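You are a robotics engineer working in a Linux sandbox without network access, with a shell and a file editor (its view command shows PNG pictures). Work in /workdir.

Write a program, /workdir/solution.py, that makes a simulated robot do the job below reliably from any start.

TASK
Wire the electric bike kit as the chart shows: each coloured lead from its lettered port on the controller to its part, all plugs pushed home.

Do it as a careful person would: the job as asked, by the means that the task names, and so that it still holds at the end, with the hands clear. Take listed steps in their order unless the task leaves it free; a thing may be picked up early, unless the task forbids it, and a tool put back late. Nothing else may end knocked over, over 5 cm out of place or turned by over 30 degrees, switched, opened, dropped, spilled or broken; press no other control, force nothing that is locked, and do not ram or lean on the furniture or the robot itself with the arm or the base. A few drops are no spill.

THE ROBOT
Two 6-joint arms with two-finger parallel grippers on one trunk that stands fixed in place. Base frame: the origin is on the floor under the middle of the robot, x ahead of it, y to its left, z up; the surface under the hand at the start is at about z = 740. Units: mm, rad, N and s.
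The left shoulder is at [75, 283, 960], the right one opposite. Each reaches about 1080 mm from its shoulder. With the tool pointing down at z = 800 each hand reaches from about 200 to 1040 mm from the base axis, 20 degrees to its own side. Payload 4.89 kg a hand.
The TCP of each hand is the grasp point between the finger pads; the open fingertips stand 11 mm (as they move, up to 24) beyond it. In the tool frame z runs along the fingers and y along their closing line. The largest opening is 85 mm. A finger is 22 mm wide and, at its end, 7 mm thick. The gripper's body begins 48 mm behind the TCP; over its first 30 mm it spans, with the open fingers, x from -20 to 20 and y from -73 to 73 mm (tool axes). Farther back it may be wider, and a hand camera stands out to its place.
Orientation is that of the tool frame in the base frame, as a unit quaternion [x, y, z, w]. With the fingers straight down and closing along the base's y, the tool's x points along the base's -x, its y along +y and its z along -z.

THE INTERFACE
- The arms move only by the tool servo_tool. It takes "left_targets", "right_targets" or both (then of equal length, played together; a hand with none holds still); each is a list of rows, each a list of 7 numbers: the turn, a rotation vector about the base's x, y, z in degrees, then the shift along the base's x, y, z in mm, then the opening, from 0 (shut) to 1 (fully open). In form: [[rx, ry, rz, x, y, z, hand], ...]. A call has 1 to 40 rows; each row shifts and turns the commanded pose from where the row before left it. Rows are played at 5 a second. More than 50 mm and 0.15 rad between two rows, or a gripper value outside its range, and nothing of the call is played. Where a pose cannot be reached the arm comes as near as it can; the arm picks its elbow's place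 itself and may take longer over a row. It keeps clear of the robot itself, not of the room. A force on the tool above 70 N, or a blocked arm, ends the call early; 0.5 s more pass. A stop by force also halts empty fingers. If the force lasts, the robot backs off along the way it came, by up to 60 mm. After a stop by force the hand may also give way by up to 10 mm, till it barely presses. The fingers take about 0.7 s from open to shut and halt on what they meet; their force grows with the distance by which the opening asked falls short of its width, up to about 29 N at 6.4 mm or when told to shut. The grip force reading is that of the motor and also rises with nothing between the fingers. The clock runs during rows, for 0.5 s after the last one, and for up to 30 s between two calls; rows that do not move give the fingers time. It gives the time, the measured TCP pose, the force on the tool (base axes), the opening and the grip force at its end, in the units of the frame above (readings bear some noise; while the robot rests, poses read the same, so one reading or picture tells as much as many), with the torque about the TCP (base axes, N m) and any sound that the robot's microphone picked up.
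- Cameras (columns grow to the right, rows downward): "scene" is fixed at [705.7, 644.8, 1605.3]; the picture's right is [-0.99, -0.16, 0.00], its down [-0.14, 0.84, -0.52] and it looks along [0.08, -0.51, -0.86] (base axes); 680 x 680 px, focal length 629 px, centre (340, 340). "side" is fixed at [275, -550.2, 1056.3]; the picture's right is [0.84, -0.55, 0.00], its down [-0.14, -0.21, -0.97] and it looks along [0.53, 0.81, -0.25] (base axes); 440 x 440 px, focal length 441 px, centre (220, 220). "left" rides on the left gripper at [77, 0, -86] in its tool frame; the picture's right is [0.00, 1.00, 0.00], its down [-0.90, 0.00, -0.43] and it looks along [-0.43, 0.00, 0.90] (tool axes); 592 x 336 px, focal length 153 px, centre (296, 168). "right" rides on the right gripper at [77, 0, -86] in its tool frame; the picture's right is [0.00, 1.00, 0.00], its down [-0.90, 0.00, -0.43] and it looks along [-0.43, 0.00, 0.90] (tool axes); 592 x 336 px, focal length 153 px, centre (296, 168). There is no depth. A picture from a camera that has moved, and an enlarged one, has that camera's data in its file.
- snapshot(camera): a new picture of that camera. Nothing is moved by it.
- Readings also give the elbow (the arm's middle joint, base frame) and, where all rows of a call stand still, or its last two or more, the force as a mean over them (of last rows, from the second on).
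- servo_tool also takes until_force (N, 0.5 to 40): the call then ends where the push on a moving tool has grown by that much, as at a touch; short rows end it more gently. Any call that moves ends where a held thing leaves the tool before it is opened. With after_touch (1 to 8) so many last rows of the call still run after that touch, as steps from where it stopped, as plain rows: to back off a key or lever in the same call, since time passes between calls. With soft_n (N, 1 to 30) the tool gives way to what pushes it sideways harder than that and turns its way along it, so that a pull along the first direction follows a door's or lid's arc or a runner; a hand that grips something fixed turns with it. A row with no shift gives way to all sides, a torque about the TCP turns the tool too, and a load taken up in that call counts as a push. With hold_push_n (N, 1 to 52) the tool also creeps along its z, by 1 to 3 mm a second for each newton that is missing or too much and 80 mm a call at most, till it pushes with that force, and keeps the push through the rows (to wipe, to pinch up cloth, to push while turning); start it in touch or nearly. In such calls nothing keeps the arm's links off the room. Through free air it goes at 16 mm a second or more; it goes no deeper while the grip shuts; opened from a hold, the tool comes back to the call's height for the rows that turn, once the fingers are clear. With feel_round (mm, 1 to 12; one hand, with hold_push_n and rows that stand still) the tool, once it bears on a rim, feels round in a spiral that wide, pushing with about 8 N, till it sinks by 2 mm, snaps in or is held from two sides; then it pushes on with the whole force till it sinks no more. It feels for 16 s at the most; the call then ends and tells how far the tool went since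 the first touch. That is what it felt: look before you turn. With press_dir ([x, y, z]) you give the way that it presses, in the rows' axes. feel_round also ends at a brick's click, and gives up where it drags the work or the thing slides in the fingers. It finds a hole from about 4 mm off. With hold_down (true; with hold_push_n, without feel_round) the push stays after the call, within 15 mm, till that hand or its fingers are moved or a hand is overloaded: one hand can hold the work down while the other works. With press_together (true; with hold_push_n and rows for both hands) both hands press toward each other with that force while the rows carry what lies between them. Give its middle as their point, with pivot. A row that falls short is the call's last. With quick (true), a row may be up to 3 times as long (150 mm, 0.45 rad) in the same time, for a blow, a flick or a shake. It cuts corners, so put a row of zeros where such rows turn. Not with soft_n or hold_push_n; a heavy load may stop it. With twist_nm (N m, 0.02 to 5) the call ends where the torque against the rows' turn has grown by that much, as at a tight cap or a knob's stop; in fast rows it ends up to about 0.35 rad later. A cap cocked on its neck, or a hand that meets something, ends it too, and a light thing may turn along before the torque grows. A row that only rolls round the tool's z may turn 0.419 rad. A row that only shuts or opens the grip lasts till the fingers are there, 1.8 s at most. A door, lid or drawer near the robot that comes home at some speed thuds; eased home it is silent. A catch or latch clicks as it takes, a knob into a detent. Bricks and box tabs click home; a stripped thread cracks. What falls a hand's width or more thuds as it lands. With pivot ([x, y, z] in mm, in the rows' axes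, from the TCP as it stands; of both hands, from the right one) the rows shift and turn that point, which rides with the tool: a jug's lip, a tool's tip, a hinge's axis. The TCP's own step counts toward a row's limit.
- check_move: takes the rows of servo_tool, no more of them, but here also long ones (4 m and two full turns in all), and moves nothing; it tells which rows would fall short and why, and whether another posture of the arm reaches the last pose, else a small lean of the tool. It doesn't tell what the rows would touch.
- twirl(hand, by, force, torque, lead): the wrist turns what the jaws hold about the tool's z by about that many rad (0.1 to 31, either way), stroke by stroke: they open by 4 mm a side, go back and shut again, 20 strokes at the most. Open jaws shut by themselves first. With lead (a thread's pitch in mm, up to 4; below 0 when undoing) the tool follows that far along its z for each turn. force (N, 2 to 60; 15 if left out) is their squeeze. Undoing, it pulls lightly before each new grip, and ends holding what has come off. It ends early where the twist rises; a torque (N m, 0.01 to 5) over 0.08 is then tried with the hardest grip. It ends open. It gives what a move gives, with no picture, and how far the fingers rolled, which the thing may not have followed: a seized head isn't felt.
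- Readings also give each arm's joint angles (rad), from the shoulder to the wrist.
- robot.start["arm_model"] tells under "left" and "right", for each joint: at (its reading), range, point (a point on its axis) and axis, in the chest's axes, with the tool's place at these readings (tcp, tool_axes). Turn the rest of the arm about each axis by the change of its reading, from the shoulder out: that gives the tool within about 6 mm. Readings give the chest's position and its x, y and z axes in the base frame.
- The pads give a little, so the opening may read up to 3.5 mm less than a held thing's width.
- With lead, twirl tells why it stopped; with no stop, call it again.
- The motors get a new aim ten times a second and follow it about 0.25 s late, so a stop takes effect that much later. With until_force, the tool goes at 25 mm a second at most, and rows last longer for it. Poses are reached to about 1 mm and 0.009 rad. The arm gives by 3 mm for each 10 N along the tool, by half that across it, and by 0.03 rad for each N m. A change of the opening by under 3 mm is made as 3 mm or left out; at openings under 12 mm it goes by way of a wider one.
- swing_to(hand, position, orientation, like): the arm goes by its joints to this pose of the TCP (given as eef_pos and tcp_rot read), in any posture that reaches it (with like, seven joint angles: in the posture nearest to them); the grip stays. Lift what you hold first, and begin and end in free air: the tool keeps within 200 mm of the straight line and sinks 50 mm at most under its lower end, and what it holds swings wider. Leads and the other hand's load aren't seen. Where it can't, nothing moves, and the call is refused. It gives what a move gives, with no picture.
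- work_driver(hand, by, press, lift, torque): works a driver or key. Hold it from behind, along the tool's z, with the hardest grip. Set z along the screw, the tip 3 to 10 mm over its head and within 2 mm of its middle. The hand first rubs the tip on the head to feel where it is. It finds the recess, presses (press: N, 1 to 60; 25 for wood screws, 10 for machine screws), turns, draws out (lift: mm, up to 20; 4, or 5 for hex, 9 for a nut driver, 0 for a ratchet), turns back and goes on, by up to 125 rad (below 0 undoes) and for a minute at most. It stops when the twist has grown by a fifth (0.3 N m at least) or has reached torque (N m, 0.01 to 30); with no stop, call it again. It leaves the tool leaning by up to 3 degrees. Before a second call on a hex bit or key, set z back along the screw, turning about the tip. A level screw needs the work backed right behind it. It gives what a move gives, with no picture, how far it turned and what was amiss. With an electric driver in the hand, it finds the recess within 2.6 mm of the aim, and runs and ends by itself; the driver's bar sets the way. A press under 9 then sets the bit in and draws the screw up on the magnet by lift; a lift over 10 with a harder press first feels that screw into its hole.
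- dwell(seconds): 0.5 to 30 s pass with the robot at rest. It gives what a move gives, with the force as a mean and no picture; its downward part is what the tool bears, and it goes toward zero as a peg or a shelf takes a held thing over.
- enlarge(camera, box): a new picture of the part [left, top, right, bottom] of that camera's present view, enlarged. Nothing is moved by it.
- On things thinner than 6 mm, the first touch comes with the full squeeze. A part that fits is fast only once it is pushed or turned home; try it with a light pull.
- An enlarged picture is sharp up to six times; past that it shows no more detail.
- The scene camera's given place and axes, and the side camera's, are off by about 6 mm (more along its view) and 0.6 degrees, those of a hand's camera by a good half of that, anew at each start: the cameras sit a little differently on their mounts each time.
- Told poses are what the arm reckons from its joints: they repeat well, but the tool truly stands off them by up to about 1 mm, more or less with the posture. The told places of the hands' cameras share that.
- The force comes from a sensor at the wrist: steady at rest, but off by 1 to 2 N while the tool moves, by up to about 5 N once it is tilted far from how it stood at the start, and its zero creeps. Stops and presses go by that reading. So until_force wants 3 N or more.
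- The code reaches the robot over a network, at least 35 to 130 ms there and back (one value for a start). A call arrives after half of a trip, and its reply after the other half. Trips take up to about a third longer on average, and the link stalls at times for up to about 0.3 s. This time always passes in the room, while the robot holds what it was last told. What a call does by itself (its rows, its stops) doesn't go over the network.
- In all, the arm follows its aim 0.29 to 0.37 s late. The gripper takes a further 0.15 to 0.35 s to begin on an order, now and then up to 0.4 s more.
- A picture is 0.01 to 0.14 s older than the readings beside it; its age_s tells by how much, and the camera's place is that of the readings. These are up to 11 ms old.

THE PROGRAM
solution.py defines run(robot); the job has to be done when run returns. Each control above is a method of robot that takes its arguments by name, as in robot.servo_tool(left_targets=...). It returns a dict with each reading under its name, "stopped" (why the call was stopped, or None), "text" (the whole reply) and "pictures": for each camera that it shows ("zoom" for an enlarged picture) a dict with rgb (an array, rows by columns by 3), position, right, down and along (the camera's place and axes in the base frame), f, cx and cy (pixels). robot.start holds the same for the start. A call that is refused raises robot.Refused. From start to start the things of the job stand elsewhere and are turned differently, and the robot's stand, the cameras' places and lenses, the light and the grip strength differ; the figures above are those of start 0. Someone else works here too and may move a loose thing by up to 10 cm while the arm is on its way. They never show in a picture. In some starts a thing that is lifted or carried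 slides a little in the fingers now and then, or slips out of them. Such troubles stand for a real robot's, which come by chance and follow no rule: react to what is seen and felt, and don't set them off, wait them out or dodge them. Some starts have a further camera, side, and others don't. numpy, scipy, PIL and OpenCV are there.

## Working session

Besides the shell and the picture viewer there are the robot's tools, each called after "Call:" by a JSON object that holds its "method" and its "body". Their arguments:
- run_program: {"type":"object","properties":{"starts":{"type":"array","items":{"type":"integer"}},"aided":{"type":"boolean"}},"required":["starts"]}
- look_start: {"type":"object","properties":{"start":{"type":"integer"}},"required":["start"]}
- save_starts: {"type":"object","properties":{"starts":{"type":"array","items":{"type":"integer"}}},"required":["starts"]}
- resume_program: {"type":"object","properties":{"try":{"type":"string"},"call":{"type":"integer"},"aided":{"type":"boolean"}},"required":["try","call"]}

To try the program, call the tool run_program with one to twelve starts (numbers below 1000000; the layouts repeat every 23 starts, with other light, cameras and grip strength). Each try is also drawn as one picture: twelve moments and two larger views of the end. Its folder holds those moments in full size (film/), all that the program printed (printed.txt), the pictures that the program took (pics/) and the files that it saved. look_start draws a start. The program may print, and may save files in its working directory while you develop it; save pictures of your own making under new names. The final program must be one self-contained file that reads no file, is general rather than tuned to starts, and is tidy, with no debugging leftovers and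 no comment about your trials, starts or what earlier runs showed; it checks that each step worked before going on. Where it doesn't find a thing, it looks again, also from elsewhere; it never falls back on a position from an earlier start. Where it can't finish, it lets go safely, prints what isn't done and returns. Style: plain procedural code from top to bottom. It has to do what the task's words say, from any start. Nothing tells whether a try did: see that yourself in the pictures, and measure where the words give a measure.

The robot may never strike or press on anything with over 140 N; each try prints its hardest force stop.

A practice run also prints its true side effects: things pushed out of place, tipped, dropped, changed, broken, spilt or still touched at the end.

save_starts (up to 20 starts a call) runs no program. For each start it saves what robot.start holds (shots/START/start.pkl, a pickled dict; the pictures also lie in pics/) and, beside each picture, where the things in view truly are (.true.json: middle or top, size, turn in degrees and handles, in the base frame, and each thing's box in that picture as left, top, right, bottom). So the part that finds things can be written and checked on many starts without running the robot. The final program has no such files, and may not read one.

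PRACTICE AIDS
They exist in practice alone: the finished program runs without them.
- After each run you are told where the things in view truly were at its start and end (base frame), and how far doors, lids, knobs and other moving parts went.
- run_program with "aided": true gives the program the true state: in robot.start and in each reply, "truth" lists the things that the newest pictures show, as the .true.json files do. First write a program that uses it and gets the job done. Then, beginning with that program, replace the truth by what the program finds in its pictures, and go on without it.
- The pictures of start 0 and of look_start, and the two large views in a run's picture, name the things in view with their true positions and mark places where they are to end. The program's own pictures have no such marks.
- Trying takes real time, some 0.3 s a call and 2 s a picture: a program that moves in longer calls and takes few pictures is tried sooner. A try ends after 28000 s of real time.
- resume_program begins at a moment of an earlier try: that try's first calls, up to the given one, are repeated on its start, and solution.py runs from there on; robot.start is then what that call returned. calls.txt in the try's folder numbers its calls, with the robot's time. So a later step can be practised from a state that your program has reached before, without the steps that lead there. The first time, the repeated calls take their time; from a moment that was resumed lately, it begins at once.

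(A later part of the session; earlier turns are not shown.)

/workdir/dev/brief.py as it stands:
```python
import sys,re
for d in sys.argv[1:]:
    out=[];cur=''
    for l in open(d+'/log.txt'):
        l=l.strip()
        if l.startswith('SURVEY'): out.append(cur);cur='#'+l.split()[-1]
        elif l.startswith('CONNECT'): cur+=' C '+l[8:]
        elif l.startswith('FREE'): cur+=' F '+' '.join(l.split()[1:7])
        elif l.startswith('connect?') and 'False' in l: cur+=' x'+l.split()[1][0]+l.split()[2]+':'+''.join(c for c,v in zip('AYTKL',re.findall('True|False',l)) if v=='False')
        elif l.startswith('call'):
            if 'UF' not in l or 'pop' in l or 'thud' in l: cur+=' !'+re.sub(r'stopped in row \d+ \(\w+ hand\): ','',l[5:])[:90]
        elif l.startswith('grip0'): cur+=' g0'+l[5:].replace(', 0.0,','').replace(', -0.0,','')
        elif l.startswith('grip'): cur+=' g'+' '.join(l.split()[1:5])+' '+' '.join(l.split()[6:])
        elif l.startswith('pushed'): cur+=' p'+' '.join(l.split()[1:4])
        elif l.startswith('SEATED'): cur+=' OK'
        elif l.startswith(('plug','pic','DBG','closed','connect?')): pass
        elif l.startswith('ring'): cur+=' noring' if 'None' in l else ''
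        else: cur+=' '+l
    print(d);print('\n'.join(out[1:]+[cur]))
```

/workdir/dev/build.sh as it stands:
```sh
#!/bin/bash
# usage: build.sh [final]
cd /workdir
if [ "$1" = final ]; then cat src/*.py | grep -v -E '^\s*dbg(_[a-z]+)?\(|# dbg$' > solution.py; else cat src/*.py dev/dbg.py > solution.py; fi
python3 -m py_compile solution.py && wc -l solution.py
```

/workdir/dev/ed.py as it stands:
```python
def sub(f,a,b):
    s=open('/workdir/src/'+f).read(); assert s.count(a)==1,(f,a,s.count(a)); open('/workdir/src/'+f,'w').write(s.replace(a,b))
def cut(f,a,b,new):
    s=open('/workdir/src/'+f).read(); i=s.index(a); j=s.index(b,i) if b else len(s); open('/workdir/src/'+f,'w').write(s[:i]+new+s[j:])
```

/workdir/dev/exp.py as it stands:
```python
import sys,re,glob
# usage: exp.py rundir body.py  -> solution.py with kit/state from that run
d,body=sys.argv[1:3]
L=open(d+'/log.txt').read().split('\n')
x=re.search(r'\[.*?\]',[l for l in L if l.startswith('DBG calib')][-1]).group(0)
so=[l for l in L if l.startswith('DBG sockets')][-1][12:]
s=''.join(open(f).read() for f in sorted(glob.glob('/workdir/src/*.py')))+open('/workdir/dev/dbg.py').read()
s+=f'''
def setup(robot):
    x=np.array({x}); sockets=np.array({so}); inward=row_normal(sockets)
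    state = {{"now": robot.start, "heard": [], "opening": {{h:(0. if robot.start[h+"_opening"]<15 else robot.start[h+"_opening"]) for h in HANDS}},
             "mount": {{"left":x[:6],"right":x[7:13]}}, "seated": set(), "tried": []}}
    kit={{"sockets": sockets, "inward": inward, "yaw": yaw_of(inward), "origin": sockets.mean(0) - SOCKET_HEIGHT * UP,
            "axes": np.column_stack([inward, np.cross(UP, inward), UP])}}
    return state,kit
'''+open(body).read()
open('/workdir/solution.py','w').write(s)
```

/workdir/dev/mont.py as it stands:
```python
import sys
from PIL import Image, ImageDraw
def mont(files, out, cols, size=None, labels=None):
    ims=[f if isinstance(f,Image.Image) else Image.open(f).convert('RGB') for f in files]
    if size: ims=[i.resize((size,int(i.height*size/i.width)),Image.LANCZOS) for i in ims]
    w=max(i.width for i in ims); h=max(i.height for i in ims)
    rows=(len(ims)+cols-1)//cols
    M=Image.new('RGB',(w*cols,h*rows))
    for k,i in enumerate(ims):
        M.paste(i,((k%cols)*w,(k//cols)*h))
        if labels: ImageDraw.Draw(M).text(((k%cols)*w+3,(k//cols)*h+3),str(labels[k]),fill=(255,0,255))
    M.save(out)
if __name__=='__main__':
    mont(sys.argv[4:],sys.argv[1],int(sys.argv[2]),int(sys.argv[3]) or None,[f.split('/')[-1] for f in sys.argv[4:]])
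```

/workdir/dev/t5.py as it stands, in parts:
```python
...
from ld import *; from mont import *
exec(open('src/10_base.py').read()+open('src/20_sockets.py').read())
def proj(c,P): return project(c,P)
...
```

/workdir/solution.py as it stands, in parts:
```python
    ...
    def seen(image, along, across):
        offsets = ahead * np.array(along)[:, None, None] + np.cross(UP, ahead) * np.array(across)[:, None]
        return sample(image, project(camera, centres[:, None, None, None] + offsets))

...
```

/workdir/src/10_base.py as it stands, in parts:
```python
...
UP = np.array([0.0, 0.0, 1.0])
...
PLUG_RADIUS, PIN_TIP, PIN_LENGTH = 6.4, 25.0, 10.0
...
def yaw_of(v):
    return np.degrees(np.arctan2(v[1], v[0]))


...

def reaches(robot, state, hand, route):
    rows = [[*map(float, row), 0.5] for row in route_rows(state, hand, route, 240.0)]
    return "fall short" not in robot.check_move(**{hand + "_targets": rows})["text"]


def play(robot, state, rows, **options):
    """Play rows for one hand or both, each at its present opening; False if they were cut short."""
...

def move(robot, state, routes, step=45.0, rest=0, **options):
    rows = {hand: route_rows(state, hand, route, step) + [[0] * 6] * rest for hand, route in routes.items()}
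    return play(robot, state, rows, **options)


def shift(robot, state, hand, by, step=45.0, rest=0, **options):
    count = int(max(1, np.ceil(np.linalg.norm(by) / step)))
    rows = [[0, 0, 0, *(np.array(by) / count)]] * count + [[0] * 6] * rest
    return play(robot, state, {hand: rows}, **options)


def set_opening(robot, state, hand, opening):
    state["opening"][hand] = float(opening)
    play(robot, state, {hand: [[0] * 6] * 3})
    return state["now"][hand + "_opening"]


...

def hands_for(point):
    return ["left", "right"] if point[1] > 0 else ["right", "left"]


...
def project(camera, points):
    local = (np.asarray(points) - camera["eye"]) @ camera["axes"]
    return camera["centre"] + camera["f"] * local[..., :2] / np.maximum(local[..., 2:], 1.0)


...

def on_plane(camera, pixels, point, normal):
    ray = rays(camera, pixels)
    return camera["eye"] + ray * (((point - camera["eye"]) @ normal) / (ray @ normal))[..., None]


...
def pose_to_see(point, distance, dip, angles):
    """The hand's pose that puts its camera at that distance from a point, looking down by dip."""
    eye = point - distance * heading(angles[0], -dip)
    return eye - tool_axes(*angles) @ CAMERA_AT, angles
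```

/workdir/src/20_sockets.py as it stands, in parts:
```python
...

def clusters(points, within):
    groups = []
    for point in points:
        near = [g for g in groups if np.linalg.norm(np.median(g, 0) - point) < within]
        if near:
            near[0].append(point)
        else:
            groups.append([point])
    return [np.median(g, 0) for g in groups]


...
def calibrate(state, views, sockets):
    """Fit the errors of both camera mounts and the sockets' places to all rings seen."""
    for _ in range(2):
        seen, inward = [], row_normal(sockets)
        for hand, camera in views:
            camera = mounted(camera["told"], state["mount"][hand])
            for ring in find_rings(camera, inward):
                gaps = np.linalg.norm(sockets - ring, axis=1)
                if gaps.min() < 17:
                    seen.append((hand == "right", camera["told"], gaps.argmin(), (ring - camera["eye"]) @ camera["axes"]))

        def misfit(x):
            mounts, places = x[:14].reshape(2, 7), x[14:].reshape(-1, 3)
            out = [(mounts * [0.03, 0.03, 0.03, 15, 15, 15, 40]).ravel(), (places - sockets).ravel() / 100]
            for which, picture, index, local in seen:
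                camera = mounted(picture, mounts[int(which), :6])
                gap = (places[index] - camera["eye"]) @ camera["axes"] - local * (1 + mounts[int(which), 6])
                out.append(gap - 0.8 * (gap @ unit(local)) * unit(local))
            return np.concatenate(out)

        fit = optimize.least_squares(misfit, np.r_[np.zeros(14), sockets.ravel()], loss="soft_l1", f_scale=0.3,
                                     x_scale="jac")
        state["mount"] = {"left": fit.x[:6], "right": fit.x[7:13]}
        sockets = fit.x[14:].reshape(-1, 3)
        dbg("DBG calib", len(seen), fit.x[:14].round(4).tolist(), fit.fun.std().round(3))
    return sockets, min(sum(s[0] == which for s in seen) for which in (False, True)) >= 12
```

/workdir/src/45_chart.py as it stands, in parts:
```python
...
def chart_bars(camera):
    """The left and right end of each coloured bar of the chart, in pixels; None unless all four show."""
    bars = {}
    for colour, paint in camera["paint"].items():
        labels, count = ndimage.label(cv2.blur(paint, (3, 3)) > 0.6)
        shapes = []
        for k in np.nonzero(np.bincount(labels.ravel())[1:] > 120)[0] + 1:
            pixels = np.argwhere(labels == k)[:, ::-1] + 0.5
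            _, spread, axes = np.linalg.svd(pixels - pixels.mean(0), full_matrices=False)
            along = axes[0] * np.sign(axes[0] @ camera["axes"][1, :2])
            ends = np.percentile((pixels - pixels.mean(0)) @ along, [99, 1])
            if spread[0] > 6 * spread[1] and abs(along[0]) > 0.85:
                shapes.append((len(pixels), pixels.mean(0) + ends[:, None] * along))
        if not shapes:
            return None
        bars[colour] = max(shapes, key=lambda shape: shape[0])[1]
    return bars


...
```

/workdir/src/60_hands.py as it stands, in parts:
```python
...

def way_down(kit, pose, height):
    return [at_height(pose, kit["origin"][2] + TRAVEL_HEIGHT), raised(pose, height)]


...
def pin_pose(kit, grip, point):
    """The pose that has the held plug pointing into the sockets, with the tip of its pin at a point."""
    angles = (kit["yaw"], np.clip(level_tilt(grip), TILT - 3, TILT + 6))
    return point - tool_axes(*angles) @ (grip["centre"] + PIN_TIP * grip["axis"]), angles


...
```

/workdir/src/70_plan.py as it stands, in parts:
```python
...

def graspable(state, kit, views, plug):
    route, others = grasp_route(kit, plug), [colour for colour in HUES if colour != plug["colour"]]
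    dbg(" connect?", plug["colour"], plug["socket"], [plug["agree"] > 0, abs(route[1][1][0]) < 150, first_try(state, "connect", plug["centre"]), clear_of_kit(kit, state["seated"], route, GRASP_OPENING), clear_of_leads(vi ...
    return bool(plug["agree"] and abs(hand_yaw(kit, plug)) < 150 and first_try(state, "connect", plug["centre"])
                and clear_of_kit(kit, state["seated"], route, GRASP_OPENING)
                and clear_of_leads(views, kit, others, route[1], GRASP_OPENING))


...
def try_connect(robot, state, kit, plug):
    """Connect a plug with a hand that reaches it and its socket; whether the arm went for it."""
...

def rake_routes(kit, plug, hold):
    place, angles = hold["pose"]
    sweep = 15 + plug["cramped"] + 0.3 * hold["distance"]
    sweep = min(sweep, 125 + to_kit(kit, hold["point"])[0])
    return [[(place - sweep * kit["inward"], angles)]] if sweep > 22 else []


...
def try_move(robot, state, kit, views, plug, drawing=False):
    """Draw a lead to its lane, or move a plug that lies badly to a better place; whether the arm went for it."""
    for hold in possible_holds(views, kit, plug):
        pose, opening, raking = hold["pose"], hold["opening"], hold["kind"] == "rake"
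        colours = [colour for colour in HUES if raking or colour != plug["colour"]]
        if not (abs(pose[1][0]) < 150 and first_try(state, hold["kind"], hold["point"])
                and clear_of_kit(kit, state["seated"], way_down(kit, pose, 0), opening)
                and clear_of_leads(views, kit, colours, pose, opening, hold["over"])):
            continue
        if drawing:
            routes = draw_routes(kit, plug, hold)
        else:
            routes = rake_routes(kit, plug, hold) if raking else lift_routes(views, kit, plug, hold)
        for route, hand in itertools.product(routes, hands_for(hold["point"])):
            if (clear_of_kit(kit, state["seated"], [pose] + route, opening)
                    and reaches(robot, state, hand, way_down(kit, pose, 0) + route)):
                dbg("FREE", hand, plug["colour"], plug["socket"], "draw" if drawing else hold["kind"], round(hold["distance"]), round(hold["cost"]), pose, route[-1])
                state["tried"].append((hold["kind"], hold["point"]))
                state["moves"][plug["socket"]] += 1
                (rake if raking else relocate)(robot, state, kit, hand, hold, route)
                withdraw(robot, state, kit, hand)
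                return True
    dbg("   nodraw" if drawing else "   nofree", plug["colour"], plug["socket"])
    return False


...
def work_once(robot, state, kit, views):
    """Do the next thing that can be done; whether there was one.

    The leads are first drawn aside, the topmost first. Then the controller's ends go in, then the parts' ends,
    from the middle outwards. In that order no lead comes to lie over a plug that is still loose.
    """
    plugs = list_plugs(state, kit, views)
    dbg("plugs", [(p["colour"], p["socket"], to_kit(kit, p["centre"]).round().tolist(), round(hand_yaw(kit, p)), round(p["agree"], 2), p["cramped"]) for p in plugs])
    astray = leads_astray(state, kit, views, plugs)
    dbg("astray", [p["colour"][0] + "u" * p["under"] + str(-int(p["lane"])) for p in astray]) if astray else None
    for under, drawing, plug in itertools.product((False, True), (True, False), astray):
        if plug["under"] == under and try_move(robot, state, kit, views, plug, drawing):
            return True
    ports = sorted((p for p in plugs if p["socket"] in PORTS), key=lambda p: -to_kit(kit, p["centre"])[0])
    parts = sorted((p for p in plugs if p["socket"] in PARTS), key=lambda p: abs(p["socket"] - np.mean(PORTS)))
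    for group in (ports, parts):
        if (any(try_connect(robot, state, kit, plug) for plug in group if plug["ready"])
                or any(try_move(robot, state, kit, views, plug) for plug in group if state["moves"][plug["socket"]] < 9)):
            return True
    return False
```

Call:
{"method": "run_program", "body": {"starts": [233,239,245,250,231,236,238,242,246,251]}}

```text
start 233: the program ran to its end; ended at 1063 s after 473 calls; force stops 0; side effects: none; picture: runs/020_start233/film.png
truly, at the start (base frame, mm): green lead middle [787.0, 198.0, 742.0]; green plug middle [786.0, 407.0, 746.0], turned 0.0 degrees; green plug middle [787.0, -12.0, 746.0], turned 0.0 degrees; yellow lead middle [687.0, -7.0, 742.0]; yellow plug middle [695.0, 202.0, 746.0], turned -2.0 degrees; yellow plug middle [679.0, -217.0, 746.0], turned -2.0 degrees; red lead middle [859.0, 183.0, 742.0]; red plug middle [866.0, 392.0, 746.0], turned -5.0 degrees; red plug middle [821.0, -19.0, 746.0], turned -23.0 degrees; blue lead middle [844.0, 15.0, 748.0]; blue plug middle [860.0, 223.0, 750.0], turned 172.0 degrees; blue plug middle [830.0, -194.0, 746.0], turned 176.0 degrees
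truly, at the end (base frame, mm): green lead middle [773.0, 207.0, 757.0]; green plug middle [883.0, 263.0, 776.0], turned -90.0 degrees; green plug middle [883.0, 159.0, 776.0], turned 90.0 degrees; yellow lead middle [778.0, 39.0, 756.0]; yellow plug middle [883.0, 123.0, 776.0], turned -90.0 degrees; yellow plug middle [883.0, -50.0, 776.0], turned 90.0 degrees; red lead middle [797.0, 219.0, 758.0]; red plug middle [883.0, 360.0, 776.0], turned -90.0 degrees; red plug middle [883.0, 87.0, 776.0], turned 90.0 degrees; blue lead middle [783.0, -50.0, 759.0]; blue plug middle [883.0, 51.0, 776.0], turned 90.0 degrees; blue plug middle [883.0, -155.0, 776.0], turned -89.0 degrees
Done: all eight plugs are home.

start 239: the program ran to its end; ended at 887 s after 407 calls; force stops 0; side effects: none; picture: runs/020_start239/film.png
truly, at the start (base frame, mm): green lead middle [876.0, -130.0, 742.0]; green plug middle [876.0, 80.0, 746.0], turned 0.0 degrees; green plug middle [875.0, -340.0, 746.0], turned 0.0 degrees; yellow lead middle [681.0, -33.0, 742.0]; yellow plug middle [666.0, 176.0, 746.0], turned 4.0 degrees; yellow plug middle [695.0, -242.0, 746.0], turned 4.0 degrees; red lead middle [831.0, -37.0, 742.0]; red plug middle [836.0, 172.0, 746.0], turned -1.0 degrees; red plug middle [826.0, -247.0, 746.0], turned -1.0 degrees; blue lead middle [745.0, -74.0, 742.0]; blue plug middle [757.0, 135.0, 746.0], turned -3.0 degrees; blue plug middle [732.0, -283.0, 746.0], turned -3.0 degrees
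truly, at the end (base frame, mm): green lead middle [773.0, 11.0, 757.0]; green plug middle [883.0, 63.0, 776.0], turned -90.0 degrees; green plug middle [883.0, -41.0, 776.0], turned 90.0 degrees; yellow lead middle [781.0, -171.0, 757.0]; yellow plug middle [883.0, -77.0, 776.0], turned -89.0 degrees; yellow plug middle [883.0, -250.0, 776.0], turned 87.0 degrees; red lead middle [798.0, 28.0, 772.0]; red plug middle [883.0, 160.0, 776.0], turned 90.0 degrees; red plug middle [883.0, -113.0, 776.0], turned -90.0 degrees; blue lead middle [781.0, -250.0, 758.0]; blue plug middle [883.0, -149.0, 776.0], turned -90.0 degrees; blue plug middle [883.0, -355.0, 776.0], turned 90.0 degrees; orange tyre lever middle [708.0, 810.0, 753.0], turned -90.0 degrees
Done: all eight plugs are home.

start 245: the program ran to its end; ended at 1043 s after 477 calls; force stops 0; side effects: none; picture: runs/020_start245/film.png
truly, at the start (base frame, mm): green lead middle [833.0, 19.0, 744.0]; green plug middle [863.0, 226.0, 746.0], turned -8.0 degrees; green plug middle [786.0, -185.0, 746.0], turned -19.0 degrees; yellow lead middle [687.0, -32.0, 742.0]; yellow plug middle [711.0, 173.0, 746.0], turned 4.0 degrees; yellow plug middle [669.0, -238.0, 746.0], turned 7.0 degrees; red lead middle [809.0, -145.0, 742.0]; red plug middle [804.0, 62.0, 746.0], turned -6.0 degrees; red plug middle [820.0, -353.0, 746.0], turned -3.0 degrees; blue lead middle [700.0, -156.0, 743.0]; blue plug middle [671.0, 51.0, 746.0], turned 2.0 degrees; blue plug middle [738.0, -362.0, 746.0], turned 8.0 degrees
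truly, at the end (base frame, mm): green lead middle [773.0, 12.0, 758.0]; green plug middle [883.0, 63.0, 776.0], turned -90.0 degrees; green plug middle [883.0, -41.0, 776.0], turned 90.0 degrees; yellow lead middle [779.0, -167.0, 757.0]; yellow plug middle [883.0, -77.0, 776.0], turned -90.0 degrees; yellow plug middle [883.0, -250.0, 776.0], turned 90.0 degrees; red lead middle [800.0, 23.0, 757.0]; red plug middle [883.0, 160.0, 776.0], turned -89.0 degrees; red plug middle [883.0, -113.0, 776.0], turned 88.0 degrees; blue lead middle [781.0, -248.0, 757.0]; blue plug middle [883.0, -149.0, 776.0], turned -90.0 degrees; blue plug middle [883.0, -355.0, 776.0], turned 89.0 degrees; orange tyre lever middle [708.0, 810.0, 753.0], turned -90.0 degrees
Done: all eight plugs are home.

start 250: the program ran to its end; ended at 830 s after 369 calls; force stops 0; side effects: ebike green lead a on the floor; ebike green lead b on the floor; picture: runs/020_start250/film.png
truly, at the start (base frame, mm): green lead middle [793.0, -20.0, 742.0]; green plug middle [793.0, 189.0, 746.0], turned 0.0 degrees; green plug middle [794.0, -230.0, 746.0], turned 0.0 degrees; yellow lead middle [773.0, -146.0, 742.0]; yellow plug middle [765.0, 64.0, 746.0], turned 2.0 degrees; yellow plug middle [781.0, -355.0, 746.0], turned 2.0 degrees; red lead middle [842.0, -115.0, 742.0]; red plug middle [860.0, 94.0, 746.0], turned -5.0 degrees; red plug middle [823.0, -324.0, 746.0], turned -5.0 degrees; blue lead middle [708.0, -106.0, 742.0]; blue plug middle [688.0, 103.0, 746.0], turned 5.0 degrees; blue plug middle [727.0, -315.0, 746.0], turned 5.0 degrees
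truly, at the end (base frame, mm): green lead middle [612.0, -244.0, 5.0]; green plug middle [769.0, -381.0, 6.0], turned 61.0 degrees; green plug middle [480.0, -82.0, 6.0], turned 33.0 degrees; yellow lead middle [777.0, -162.0, 757.0]; yellow plug middle [883.0, -77.0, 776.0], turned -90.0 degrees; yellow plug middle [883.0, -250.0, 775.0], turned 91.0 degrees; red lead middle [797.0, 22.0, 756.0]; red plug middle [883.0, 160.0, 776.0], turned -89.0 degrees; red plug middle [883.0, -113.0, 776.0], turned 90.0 degrees; blue lead middle [782.0, -248.0, 757.0]; blue plug middle [883.0, -149.0, 776.0], turned -90.0 degrees; blue plug middle [883.0, -355.0, 776.0], turned 90.0 degrees; orange tyre lever middle [708.0, 810.0, 753.0], turned -90.0 degrees
Not done: these leads are not home at both ends: green

start 231: the program ran to its end; ended at 866 s after 429 calls; force stops 0; side effects: none; picture: runs/020_start231/film.png
truly, at the start (base frame, mm): green lead middle [801.0, 31.0, 742.0]; green plug middle [808.0, 240.0, 746.0], turned -2.0 degrees; green plug middle [793.0, -179.0, 746.0], turned -2.0 degrees; yellow lead middle [684.0, -133.0, 742.0]; yellow plug middle [666.0, 76.0, 746.0], turned 5.0 degrees; yellow plug middle [706.0, -342.0, 746.0], turned 5.0 degrees; red lead middle [761.0, -58.0, 742.0]; red plug middle [789.0, 150.0, 746.0], turned -8.0 degrees; red plug middle [733.0, -266.0, 746.0], turned -8.0 degrees; blue lead middle [713.0, 37.0, 743.0]; blue plug middle [728.0, 244.0, 746.0], turned -6.0 degrees; blue plug middle [742.0, -167.0, 750.0], turned 22.0 degrees
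truly, at the end (base frame, mm): green lead middle [723.0, 61.0, 757.0]; green plug middle [833.0, 113.0, 776.0], turned -90.0 degrees; green plug middle [833.0, 9.0, 776.0], turned 90.0 degrees; yellow lead middle [727.0, -113.0, 758.0]; yellow plug middle [833.0, -27.0, 776.0], turned -90.0 degrees; yellow plug middle [833.0, -200.0, 777.0], turned 90.0 degrees; red lead middle [747.0, 70.0, 756.0]; red plug middle [833.0, 210.0, 776.0], turned -89.0 degrees; red plug middle [833.0, -63.0, 776.0], turned 90.0 degrees; blue lead middle [732.0, -199.0, 756.0]; blue plug middle [833.0, -99.0, 776.0], turned -90.0 degrees; blue plug middle [833.0, -305.0, 776.0], turned 90.0 degrees
Done: all eight plugs are home.

start 236: the program ran to its end; ended at 1160 s after 523 calls; force stops 0; side effects: none; picture: runs/020_start236/film.png
truly, at the start (base frame, mm): green lead middle [733.0, 123.0, 742.0]; green plug middle [715.0, 332.0, 746.0], turned 5.0 degrees; green plug middle [751.0, -86.0, 746.0], turned 5.0 degrees; yellow lead middle [654.0, -125.0, 742.0]; yellow plug middle [632.0, 84.0, 746.0], turned 6.0 degrees; yellow plug middle [677.0, -333.0, 746.0], turned 6.0 degrees; red lead middle [800.0, -61.0, 742.0]; red plug middle [785.0, 148.0, 746.0], turned 4.0 degrees; red plug middle [815.0, -271.0, 746.0], turned 4.0 degrees; blue lead middle [703.0, -44.0, 742.0]; blue plug middle [674.0, 164.0, 746.0], turned 8.0 degrees; blue plug middle [732.0, -251.0, 746.0], turned 8.0 degrees
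truly, at the end (base frame, mm): green lead middle [723.0, 106.0, 760.0]; green plug middle [833.0, 163.0, 776.0], turned -89.0 degrees; green plug middle [833.0, 59.0, 776.0], turned 90.0 degrees; yellow lead middle [727.0, -61.0, 757.0]; yellow plug middle [833.0, 23.0, 776.0], turned -90.0 degrees; yellow plug middle [832.0, -150.0, 776.0], turned 89.0 degrees; red lead middle [746.0, 123.0, 766.0]; red plug middle [833.0, 260.0, 776.0], turned 90.0 degrees; red plug middle [833.0, -13.0, 775.0], turned -96.0 degrees; blue lead middle [731.0, -149.0, 756.0]; blue plug middle [833.0, -49.0, 776.0], turned -90.0 degrees; blue plug middle [833.0, -255.0, 776.0], turned 90.0 degrees
Done: all eight plugs are home.

start 238: the program ran to its end; ended at 1480 s after 615 calls; force stops 0; side effects: none; picture: runs/020_start238/film.png
truly, at the start (base frame, mm): green lead middle [766.0, 97.0, 742.0]; green plug middle [802.0, 304.0, 746.0], turned -10.0 degrees; green plug middle [730.0, -109.0, 746.0], turned -10.0 degrees; yellow lead middle [712.0, -119.0, 742.0]; yellow plug middle [653.0, 80.0, 746.0], turned 12.0 degrees; yellow plug middle [767.0, -320.0, 746.0], turned 17.0 degrees; red lead middle [781.0, 8.0, 742.0]; red plug middle [813.0, 215.0, 746.0], turned -9.0 degrees; red plug middle [749.0, -199.0, 746.0], turned -9.0 degrees; blue lead middle [688.0, 55.0, 745.0]; blue plug middle [688.0, 264.0, 746.0], turned 0.0 degrees; blue plug middle [689.0, -155.0, 746.0], turned 3.0 degrees
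truly, at the end (base frame, mm): green lead middle [723.0, 108.0, 758.0]; green plug middle [833.0, 163.0, 776.0], turned -90.0 degrees; green plug middle [833.0, 59.0, 776.0], turned 90.0 degrees; yellow lead middle [728.0, -57.0, 761.0]; yellow plug middle [833.0, 23.0, 776.0], turned 90.0 degrees; yellow plug middle [833.0, -150.0, 776.0], turned -90.0 degrees; red lead middle [749.0, 118.0, 759.0]; red plug middle [833.0, 260.0, 776.0], turned 91.0 degrees; red plug middle [833.0, -13.0, 776.0], turned -91.0 degrees; blue lead middle [732.0, -150.0, 756.0]; blue plug middle [833.0, -49.0, 776.0], turned -89.0 degrees; blue plug middle [833.0, -255.0, 776.0], turned 89.0 degrees
Done: all eight plugs are home.

start 242: the program ran to its end; ended at 1079 s after 472 calls; force stops 0; side effects: none; picture: runs/020_start242/film.png
truly, at the start (base frame, mm): green lead middle [749.0, 102.0, 742.0]; green plug middle [781.0, 309.0, 746.0], turned -9.0 degrees; green plug middle [717.0, -106.0, 746.0], turned -9.0 degrees; yellow lead middle [664.0, -59.0, 742.0]; yellow plug middle [623.0, 146.0, 746.0], turned 9.0 degrees; yellow plug middle [706.0, -264.0, 746.0], turned 12.0 degrees; red lead middle [816.0, 74.0, 742.0]; red plug middle [829.0, 283.0, 746.0], turned -3.0 degrees; red plug middle [803.0, -136.0, 746.0], turned -3.0 degrees; blue lead middle [658.0, 36.0, 744.0]; blue plug middle [691.0, 243.0, 746.0], turned -7.0 degrees; blue plug middle [633.0, -172.0, 746.0], turned -6.0 degrees
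truly, at the end (base frame, mm): green lead middle [725.0, 108.0, 761.0]; green plug middle [833.0, 163.0, 776.0], turned 93.0 degrees; green plug middle [833.0, 59.0, 776.0], turned -90.0 degrees; yellow lead middle [728.0, -64.0, 755.0]; yellow plug middle [833.0, 23.0, 776.0], turned -90.0 degrees; yellow plug middle [833.0, -150.0, 776.0], turned 90.0 degrees; red lead middle [748.0, 121.0, 757.0]; red plug middle [833.0, 260.0, 776.0], turned -90.0 degrees; red plug middle [833.0, -13.0, 776.0], turned 89.0 degrees; blue lead middle [731.0, -149.0, 758.0]; blue plug middle [833.0, -49.0, 776.0], turned -90.0 degrees; blue plug middle [833.0, -255.0, 776.0], turned 90.0 degrees
Done: all eight plugs are home.

start 246: the program ran to its end; ended at 914 s after 413 calls; force stops 0; side effects: none; picture: runs/020_start246/film.png
truly, at the start (base frame, mm): green lead middle [780.0, 117.0, 742.0]; green plug middle [769.0, 325.0, 746.0], turned 7.0 degrees; green plug middle [815.0, -89.0, 746.0], turned 16.0 degrees; yellow lead middle [708.0, 20.0, 742.0]; yellow plug middle [656.0, 222.0, 746.0], turned 14.0 degrees; yellow plug middle [742.0, -186.0, 746.0], turned 9.0 degrees; red lead middle [776.0, -54.0, 747.0]; red plug middle [832.0, 147.0, 746.0], turned -12.0 degrees; red plug middle [763.0, -260.0, 746.0], turned 6.0 degrees; blue lead middle [703.0, 109.0, 745.0]; blue plug middle [719.0, 314.0, 746.0], turned 10.0 degrees; blue plug middle [674.0, -97.0, 746.0], turned 0.0 degrees
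truly, at the end (base frame, mm): green lead middle [723.0, 160.0, 757.0]; green plug middle [833.0, 213.0, 776.0], turned -90.0 degrees; green plug middle [833.0, 109.0, 776.0], turned 90.0 degrees; yellow lead middle [729.0, -18.0, 756.0]; yellow plug middle [833.0, 73.0, 775.0], turned -90.0 degrees; yellow plug middle [833.0, -100.0, 776.0], turned 89.0 degrees; red lead middle [752.0, 162.0, 757.0]; red plug middle [833.0, 310.0, 776.0], turned -90.0 degrees; red plug middle [833.0, 37.0, 776.0], turned 90.0 degrees; blue lead middle [731.0, -99.0, 758.0]; blue plug middle [833.0, 1.0, 775.0], turned -90.0 degrees; blue plug middle [833.0, -205.0, 776.0], turned 89.0 degrees
Done: all eight plugs are home.

start 251: the program ran to its end; ended at 1099 s after 525 calls; force stops 0; side effects: none; picture: runs/020_start251/film.png
truly, at the start (base frame, mm): green lead middle [783.0, -131.0, 742.0]; green plug middle [740.0, 74.0, 746.0], turned 12.0 degrees; green plug middle [826.0, -337.0, 746.0], turned 12.0 degrees; yellow lead middle [690.0, 31.0, 744.0]; yellow plug middle [746.0, 232.0, 746.0], turned -7.0 degrees; yellow plug middle [635.0, -169.0, 746.0], turned -7.0 degrees; red lead middle [811.0, -52.0, 742.0]; red plug middle [802.0, 158.0, 746.0], turned 3.0 degrees; red plug middle [820.0, -261.0, 746.0], turned 3.0 degrees; blue lead middle [688.0, -100.0, 742.0]; blue plug middle [699.0, 109.0, 746.0], turned -5.0 degrees; blue plug middle [676.0, -309.0, 746.0], turned -3.0 degrees
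truly, at the end (base frame, mm): green lead middle [723.0, 64.0, 759.0]; green plug middle [833.0, 113.0, 776.0], turned -90.0 degrees; green plug middle [833.0, 9.0, 776.0], turned 90.0 degrees; yellow lead middle [732.0, -118.0, 756.0]; yellow plug middle [833.0, -27.0, 776.0], turned -90.0 degrees; yellow plug middle [833.0, -200.0, 776.0], turned 90.0 degrees; red lead middle [747.0, 71.0, 757.0]; red plug middle [833.0, 210.0, 776.0], turned -90.0 degrees; red plug middle [833.0, -63.0, 776.0], turned 89.0 degrees; blue lead middle [731.0, -197.0, 756.0]; blue plug middle [833.0, -99.0, 776.0], turned -90.0 degrees; blue plug middle [833.0, -305.0, 776.0], turned 90.0 degrees
Done: all eight plugs are home.
```

```bash
cd /workdir; b(){ python3 dev/brief.py runs/$1 | sed -E 's/ g0 .* (p\[)/ \1/; s/ x[a-z][0-9]:[A-Z]+//g; s/astray \[[^]]*\]//; s/relocate //; s/width /w/' | cut -c1-170; }; b 020_start250 | head -9; b 020_start238 | grep -v "OK$"; b 020_start236 | tail -4; grep -h SLIP runs/020_*/log.txt | wc -l;  d=runs/020_start250; python3 dev/mont.py v/a.png 2 900 $d/d001_map.jpg $d/d002_map.jpg $d/d003_map.jpg $d/d004_map.jpg  $d/d005_map.jpg $d/d006_map.jpg
```

```text
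runs/020_start250
#1  F left green 1 draw 0 1 -0.01 w12.7 SLIP 17 53 [731.5, 59.4, 1058.8] !84.4  ['heard: thud']
#2  F left green 1 draw 0 0 0.09 w12.0 SLIP 22 53 [712.7, 12.5, 1145.2] !165.8  ['heard: thud']
#3  F left green 1 draw 0 0 -0.01 w12.0 SLIP 21 56 [694.3, 6.8, 1088.5] !237.8  ['heard: thud'] !265.0  ['heard: thud, thud, thud']
#4  F right yellow 6 draw 0 1 -0.81 w12.7
#5  nodraw red 0 F right blue 7 draw 0 1 -0.61 w12.0
#6  nodraw red 0 F left red 0 rake 0 52 rake -0.09
#7  F left red 0 draw 0 1 -0.11 w12.0
#8 C right red 4 short -0.36 p[14.0, -0.4, 0.5] OK
runs/020_start238
#1  nodraw green 1 nodraw red 0 F right blue 7 draw 0 1 -0.62 w12.0
#2  nodraw green 1 F right yellow 6 draw 0 1 -0.32 w12.8
#3  nodraw green 1 nodraw red 0 F left green 1 rake 0 52 rake -0.81
#4  F left green 1 draw 0 1 -0.82 w12.8
#5  nodraw red 0 F left red 0 rake 41 93 rake -0.91
#6  F left red 0 draw 0 1 -0.72 w12.0 SLIP 33 51 [736.2, 257.5, 1027.2] !390.3  ['heard: thud']
#7  F left red 0 draw 0 0 -0.92 w12.0 SLIP 31 55 [738.1, 171.4, 1109.1] !463.9  ['heard: thud']
#8  F left red 0 draw 0 1 -1.04 w12.8
#12 C right yellow 3 short -0.28 g0 [-0.4 23.4] 23.89 SLIP 24 32 [752.3, -9.0, 820.7] g[-0.4, 0.0, 23.4] 23.89 0.0 0.0
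#15  F right yellow 6 draw 0 1 -0.42 w12.0
#22 F right yellow 3 lift 70 71 -0.22 w3.2
#23  F right yellow 6 draw 0 1 -0.62 w12.0
#24 F right yellow 3 lift 80 81 -0.12 w3.2
#25  F right yellow 6 draw 0 1 -0.42 w12.0
#26 F right yellow 3 lift 90 91 -0.22 w2.8
#27  F right yellow 6 draw 0 1 -0.42 w12.0
#28 F right yellow 3 lift 100 101 -0.22 w3.2
#44 gap 1 0.22 1.0 gap 2 0.06 1.0 gap 3 0.12 1.0 gap 6 0.13 1.0 gap 0 0.41 1.0 gap 4 0.53 1.0 gap 5 0.39 1.0 gap 7 0.16 1.0
#32 F left green 1 lift 119 120 -0.18 w3.1
#33 C left green 1 short -0.53 p[14.6, -0.1, 0.2] OK
#36 C left red 0 short -0.33 p[15.0, 0.1, 0.0] OK
#39 gap 1 0.48 1.0 gap 2 0.52 1.0 gap 3 0.45 1.0 gap 6 0.94 1.0 gap 0 0.53 1.0 gap 4 0.61 1.0 gap 5 0.41 1.0 gap 7 0.41 1.0
30
```

View /workdir/v/a.png

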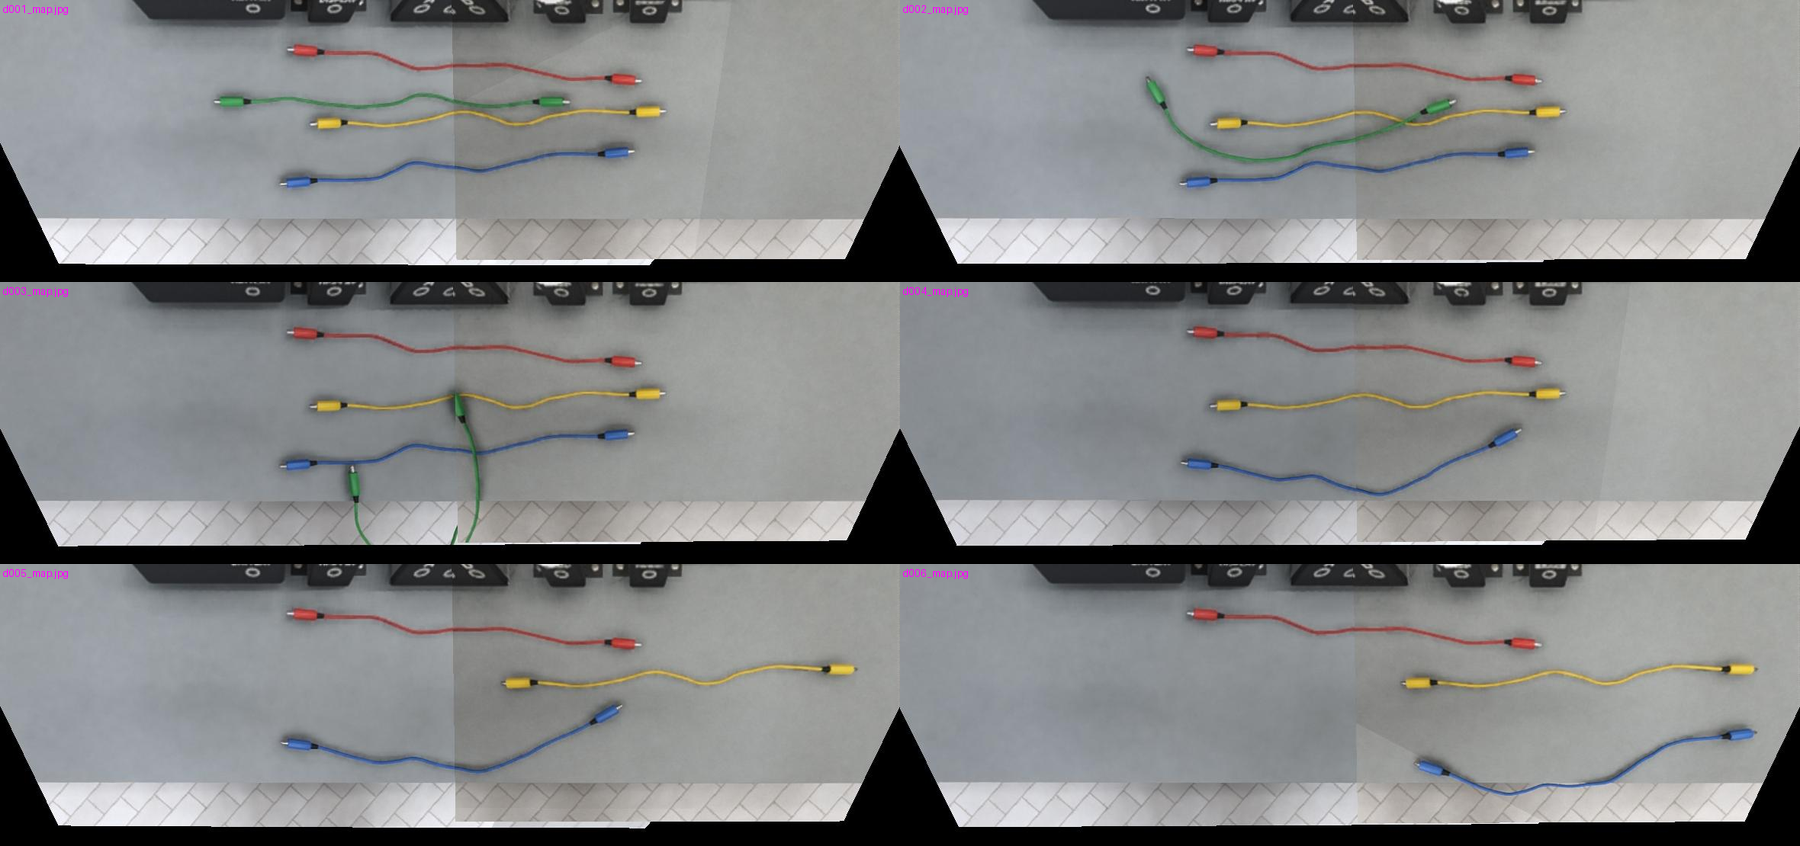

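```bash
cd /workdir; cat > dev/lanes.py <<'EOF'
import sys,re,glob,ast,numpy as np,cv2
H={"red":(-22,18),"yellow":(41,75),"green":(105,165),"blue":(200,240)}
R=[]
for d in sorted(sum((glob.glob(p) for p in sys.argv[1:]),[])):
    pend=None
    for l in open(d+'/log.txt'):
        t=l.strip()
        if t.startswith('SURVEY'): pic=int(t.split()[-1])
        if t.startswith('astray'): lanes={a[0]:int(a[-3:]) for a in ast.literal_eval(t[7:])}
        if t.startswith('FREE') and ' draw ' in t: c=t.split()[2]; pend=(c,lanes[c[0]],int(t.split()[5]))
        if t.startswith('SLIP'): pend=None
        if t.startswith('plugs') and pend:
            P=[p for p in ast.literal_eval(t[6:]) if p[0]==pend[0]]
            tail=[p for p in P if p[1] in(2,3,4,5)][0]; head=[p for p in P if p[1] not in(2,3,4,5)][0]
            im=cv2.imread(d+'/d%03d_map.jpg'%pic); hsv=cv2.cvtColor(im.astype(np.float32)/255,cv2.COLOR_BGR2HSV)
            lo,hi=H[pend[0]]; m=((hsv[...,0]-lo)%360<hi-lo)&(hsv[...,1]>0.45)&(hsv[...,2]>0.2)
            xs=29-np.nonzero(m)[0]
            R.append((d[5:],pend[0][0],pend[1],pend[2],tail[2][0],abs(tail[2][1]),head[2][0],np.percentile(xs,0.5),np.percentile(xs,99.5),tail[4]))
            pend=None
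for lane in sorted({r[2] for r in R}):
    A=np.array([r[4:] for r in R if r[2]==lane]); print(lane,len(A))
    for n,c in zip('tailx taily headx minx maxx'.split(),A.T): print('  ',n,np.percentile(c,[0,5,25,50,75,95,100]).round())
for r in R:
    if r[7]<-232 or r[9]==0: print(r[:4],np.round(r[4:]))
EOF
python3 dev/lanes.py 'runs/01[78]_*' 'runs/020_*'
```

```text
110 70
   tailx [-163. -146. -129. -120. -109.  -87.  -74.]
   taily [ 86.  89.  90.  91.  92.  99. 191.]
   headx [-119. -115. -112. -110. -109. -107. -104.]
   minx [-179. -163. -138. -129. -122. -115. -114.]
   maxx [-110. -106. -104. -102.  -98.  -80.  -66.]
195 69
   tailx [-239. -215. -207. -203. -189. -165. -137.]
   taily [ 88.  89.  90.  91.  92.  94. 108.]
   headx [-201. -200. -196. -195. -194. -192. -186.]
   minx [-273. -223. -215. -210. -203. -198. -197.]
   maxx [-193. -191. -189. -188. -180. -158. -130.]
('020_start250', 'b', 195, 0) [-239.  108. -194. -273. -188.    1.]
```

```bash
cd /workdir; dev/build.sh final; grep -n -i -E "dbg|debug|trial|start [0-9]|open\(|imwrite|\.save" solution.py; awk 'length>120{print FNR": "length": "$0}' solution.py; python3 -m pyflakes solution.py 2>&1 | head; python3 - <<'EOF'
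import ast,re,collections
s=open('/workdir/solution.py').read(); t=ast.parse(s)
names=collections.Counter(n.id for n in ast.walk(t) if isinstance(n,ast.Name) and isinstance(n.ctx,ast.Load))
for n in t.body:
    if isinstance(n,ast.FunctionDef):
        if not names[n.name] and n.name!='run': print('unused fn',n.name)
        loads={m.id for m in ast.walk(n) if isinstance(m,ast.Name) and isinstance(m.ctx,ast.Load)}
        for a in n.args.args:
            if a.arg not in loads: print('unused arg',n.name,a.arg)
        for m in ast.walk(n):
            if isinstance(m,ast.Name) and isinstance(m.ctx,ast.Store) and m.id not in loads and m.id!='_': print('unused var',n.name,m.id)
        if not ast.get_docstring(n): print('nodoc',n.name,n.end_lineno-n.lineno+1,end='; ')
    elif isinstance(n,ast.Assign):
        for m in ast.walk(n):
            if isinstance(m,ast.Name) and isinstance(m.ctx,ast.Store) and not names[m.id]: print('unused const',m.id)
EOF
grep -n "#" solution.py | grep -v -- "-----"
```

```text
1165 solution.py
308: 122:             pose = pose_to_see(middle, max(distance - nearer, 170), dip, (yaw_of(inward) + side * yaw, tilt, side * lean))
322: 122:                     seen.append((hand == "right", camera["told"], gaps.argmin(), (ring - camera["eye"]) @ camera["axes"]))
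718: 122:                 found["centre"] = on_plane(camera, project(camera, found["centre"]), kit["origin"] + PLUG_RADIUS * UP, UP)
769: 121:         if not move(robot, state, {hand: [pin_pose(kit, grip, mouth - 32 * inward)]}, step=15.0, rest=3, until_force=14):
832: 127:     route = way_down(kit, (pose[0] - 45 * kit["inward"], pose[1]), 45) + [(pose[0] + [0, 0, 30] - 13 * kit["inward"], pose[1])]
1077: 122:                 or any(try_move(robot, state, kit, views, plug) for plug in group if state["moves"][plug["socket"]] < 9)):
python3.13: No module named pyflakes
nodoc unit 2; nodoc yaw_of 2; nodoc wrap 2; nodoc tool_angles 3; nodoc from_kit 2; nodoc tool_pose 3; nodoc reaches 3; nodoc move 3; nodoc shift 4; nodoc set_opening 4; nodoc parking 2; nodoc raised 2; nodoc at_height 2; nodoc hands_for 2; nodoc other 2; nodoc project 3; nodoc rays 3; nodoc on_plane 3; nodoc sample 3; nodoc clusters 9; unused var chart_bars count
nodoc box_points 3; nodoc way_down 2; nodoc holds_plug 2; nodoc graspable 5; nodoc rake_routes 5; nodoc run 25; 20:# The kit and the fingers, in mm.
27:# Round each socket, left to right, the boxes that the hand keeps out of: front, right, left, bottom, top.
34:# Where the leads are laid out before they are plugged in: two lanes that end near each end of the bench.
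349:    # A thin cable in a soft picture is pale, so colour is rated against the strongest that is near.
436:    usable = (abs(along @ axis) < 0.5) | (not held)  # The pads hide a held plug's sides.
473:        # From that far aside leads hide each other, so any lead's colour counts for all.
527:    # The gap is counted from the top of the ring as this same picture shows it.
668:    # Seen from above, a cable seems to reach a few millimetres higher than it does.
961:            if not distance:  # The fingers' ends may stand on a cable that lies beside the barrel.
1019:    leans = (0, -25 * np.sin(np.radians(held_yaw + turn)))  # A hand that leans towards the trunk reaches higher.
```

```bash
cd /workdir; cat > /tmp/e4.py <<'EOF'
exec(open('dev/ed.py').read())
sub('20_sockets.py', '''            pose = pose_to_see(middle, max(distance - nearer, 170), dip, (yaw_of(inward) + side * yaw, tilt, side * lean))
''', '''            distance = max(distance - nearer, 170)
            pose = pose_to_see(middle, distance, dip, (yaw_of(inward) + side * yaw, tilt, side * lean))
''')
sub('20_sockets.py', '''                    seen.append((hand == "right", camera["told"], gaps.argmin(), (ring - camera["eye"]) @ camera["axes"]))
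''', '''                    local = (ring - camera["eye"]) @ camera["axes"]
                    seen.append((hand == "right", camera["told"], gaps.argmin(), local))
''')
sub('20_sockets.py', '''def clusters(points, within):
''', '''def clusters(points, within):
    """The middles of the groups of points that lie close together."""
''')
sub('20_sockets.py', '''"""Fit the errors of both camera mounts and the sockets' places to all rings seen."""''',
 '''"""Fit both camera mounts and the sockets' places to all rings seen; the places, and whether it saw enough."""''')
sub('60_hands.py', '''                found["centre"] = on_plane(camera, project(camera, found["centre"]), kit["origin"] + PLUG_RADIUS * UP, UP)
''', '''                pixel = project(camera, found["centre"])
                found["centre"] = on_plane(camera, pixel, kit["origin"] + PLUG_RADIUS * UP, UP)
''')
sub('60_hands.py', '''        if not move(robot, state, {hand: [pin_pose(kit, grip, mouth - 32 * inward)]}, step=15.0, rest=3, until_force=14):
''', '''        in_front = pin_pose(kit, grip, mouth - 32 * inward)
        if not move(robot, state, {hand: [in_front]}, step=15.0, rest=3, until_force=14):
''')
sub('60_hands.py', '''    route = way_down(kit, (pose[0] - 45 * kit["inward"], pose[1]), 45) + [(pose[0] + [0, 0, 30] - 13 * kit["inward"], pose[1])]
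''', '''    route = way_down(kit, (pose[0] - 45 * kit["inward"], pose[1]), 45)
    route.append((pose[0] + 30 * UP - 13 * kit["inward"], pose[1]))
''')
sub('60_hands.py', '''def way_down(kit, pose, height):
''', '''def way_down(kit, pose, height):
    """The route that comes over a pose at travelling height and sinks to a height above it."""
''')
sub('70_plan.py', '''        if (any(try_connect(robot, state, kit, plug) for plug in group if plug["ready"])
                or any(try_move(robot, state, kit, views, plug) for plug in group if state["moves"][plug["socket"]] < 9)):
            return True
''', '''        if any(try_connect(robot, state, kit, plug) for plug in group if plug["ready"]):
            return True
        if any(try_move(robot, state, kit, views, plug) for plug in group if state["moves"][plug["socket"]] < 9):
            return True
''')
sub('70_plan.py', '''def graspable(state, kit, views, plug):
''', '''def graspable(state, kit, views, plug):
    """Whether the hand can take a plug as it lies and bring it to its socket."""
''')
sub('70_plan.py', '''def rake_routes(kit, plug, hold):
''', '''def rake_routes(kit, plug, hold):
    """The stroke that brings a lead far enough from the housings, if there is room for one."""
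''')
sub('45_chart.py', 'labels, count = ndimage.label(cv2.blur', 'labels, _ = ndimage.label(cv2.blur')
sub('10_base.py', '''def reaches(robot, state, hand, route):
''', '''def reaches(robot, state, hand, route):
    """Whether the arm can follow a whole route."""
''')
sub('10_base.py', '''def move(robot, state, routes, step=45.0, rest=0, **options):
''', '''def move(robot, state, routes, step=45.0, rest=0, **options):
    """Take each hand along its route and rest for some rows; False if that was cut short."""
''')
sub('10_base.py', '''def shift(robot, state, hand, by, step=45.0, rest=0, **options):
    count = int(max(1, np.ceil(np.linalg.norm(by) / step)))
    rows = [[0, 0, 0, *(np.array(by) / count)]] * count + [[0] * 6] * rest
    return play(robot, state, {hand: rows}, **options)
''', '''def shift(robot, state, hand, by, step=45.0, **options):
    """Move a hand in a straight line without turning it; False if that was cut short."""
    count = int(max(1, np.ceil(np.linalg.norm(by) / step)))
    return play(robot, state, {hand: [[0, 0, 0, *(by / count)]] * count}, **options)
''')
sub('10_base.py', '''def set_opening(robot, state, hand, opening):
''', '''def set_opening(robot, state, hand, opening):
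    """Drive the fingers to an opening; the opening that they reach."""
''')
sub('10_base.py', '''def hands_for(point):
''', '''def hands_for(point):
    """Both hands, the one on a point's side first."""
''')
sub('10_base.py', '''def on_plane(camera, pixels, point, normal):
''', '''def on_plane(camera, pixels, point, normal):
    """Where the rays of these pixels meet a plane."""
''')
EOF
python3 /tmp/e4.py; grep -n "shift(robot" src/*.py | cut -c1-150; dev/build.sh final; awk 'length>120{print FNR": "length}' solution.py; sed -n '/^def wire_up/,$p' solution.py
```

```text
src/10_base.py:140:def shift(robot, state, hand, by, step=45.0, **options):
src/60_hands.py:13:        if shift(robot, state, hand, -40 * tool_pose(state, hand)[1][:, 2], step=10.0, until_force=5):
src/60_hands.py:17:        shift(robot, state, hand, 12 * pull / max(np.linalg.norm(pull), 1.0), step=5.0, until_force=8)
src/60_hands.py:28:        shift(robot, state, hand, relief * UP)
src/60_hands.py:85:        shift(robot, state, hand, (travel + 14) * kit["inward"], step=1.5, until_force=force)
src/60_hands.py:114:        shift(robot, state, hand, -(PIN_LENGTH + 5) * inward, step=5.0)
src/60_hands.py:124:        shift(robot, state, hand, -back * kit["inward"], step=20.0, until_force=8)
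src/60_hands.py:208:        shift(robot, state, hand, 5 * kit["inward"] + 2 * UP)
1180 solution.py
def wire_up(robot, state, kit):
    """Look and act in turn until all plugs are home or nothing helps; the sockets that are done."""
    idle = 0
    for actions_left in range(40, -1, -1):
        views = survey(robot, state, kit, (230, 330, 140)[idle])
        loose = check_seated(robot, state, kit, views)
        done = state["seated"] - set(loose)
        move(robot, state, {hand: [parking(hand)] for hand in HANDS})
        if len(done) == 8 or not actions_left:
            break
        pushable = [socket for socket in loose if state["pushes"][socket] < 2]
        if pushable:
            state["pushes"][pushable[0]] += 1
            push_again(robot, state, kit, loose[pushable[0]], pushable[0])
        elif work_once(robot, state, kit, views):
            idle = 0
        elif idle < 2:
            idle += 1
            state["tried"].clear()
        else:
            break
    return done


def run(robot):
    state = {"now": robot.start, "heard": [], "opening": dict.fromkeys(HANDS, FULL_OPEN),
             "mount": {hand: np.zeros(6) for hand in HANDS},
             "seated": set(), "tried": [], "moves": [0] * 8, "pushes": [0] * 8}
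    views = []
    kit = find_kit(robot, state, views)
    if kit is None:
        print("Not done: the sockets could not be found, so no lead is connected.")
        return
    kit["wiring"] = read_chart(robot, state, kit, views)
    if kit["wiring"] is None:
        print("Not done: the chart could not be read, so no lead is connected.")
        return
    try:
        done = wire_up(robot, state, kit)
    except robot.Refused as refusal:
        print("A move was refused:", refusal)
        done = state["seated"]
        for hand in HANDS:
            if state["opening"][hand] == 0:
                put_down(robot, state, kit, hand)
                withdraw(robot, state, kit, hand)
    unfinished = [colour for colour, sockets in kit["wiring"].items() if not done.issuperset(sockets)]
    print("Not done: these leads are not home at both ends: " + ", ".join(unfinished) if unfinished
          else "Done: all eight plugs are home.")
```

```bash
cd /workdir; cp solution.py /tmp/final.py; cat > /tmp/body.py <<'EOF'
def run(robot):
    state, kit = setup(robot)
    print("zero shift:", shift(robot, state, "left", 0 * UP, step=20.0, until_force=8))
    try:
        robot.servo_tool(left_targets=[[0, 0, 0, 0, 0, 200, 1]])
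    except robot.Refused as refusal:
        print("A move was refused:", refusal)
EOF
python3 dev/exp.py runs/018_start130 /tmp/body.py
```

```text
(no output)
```

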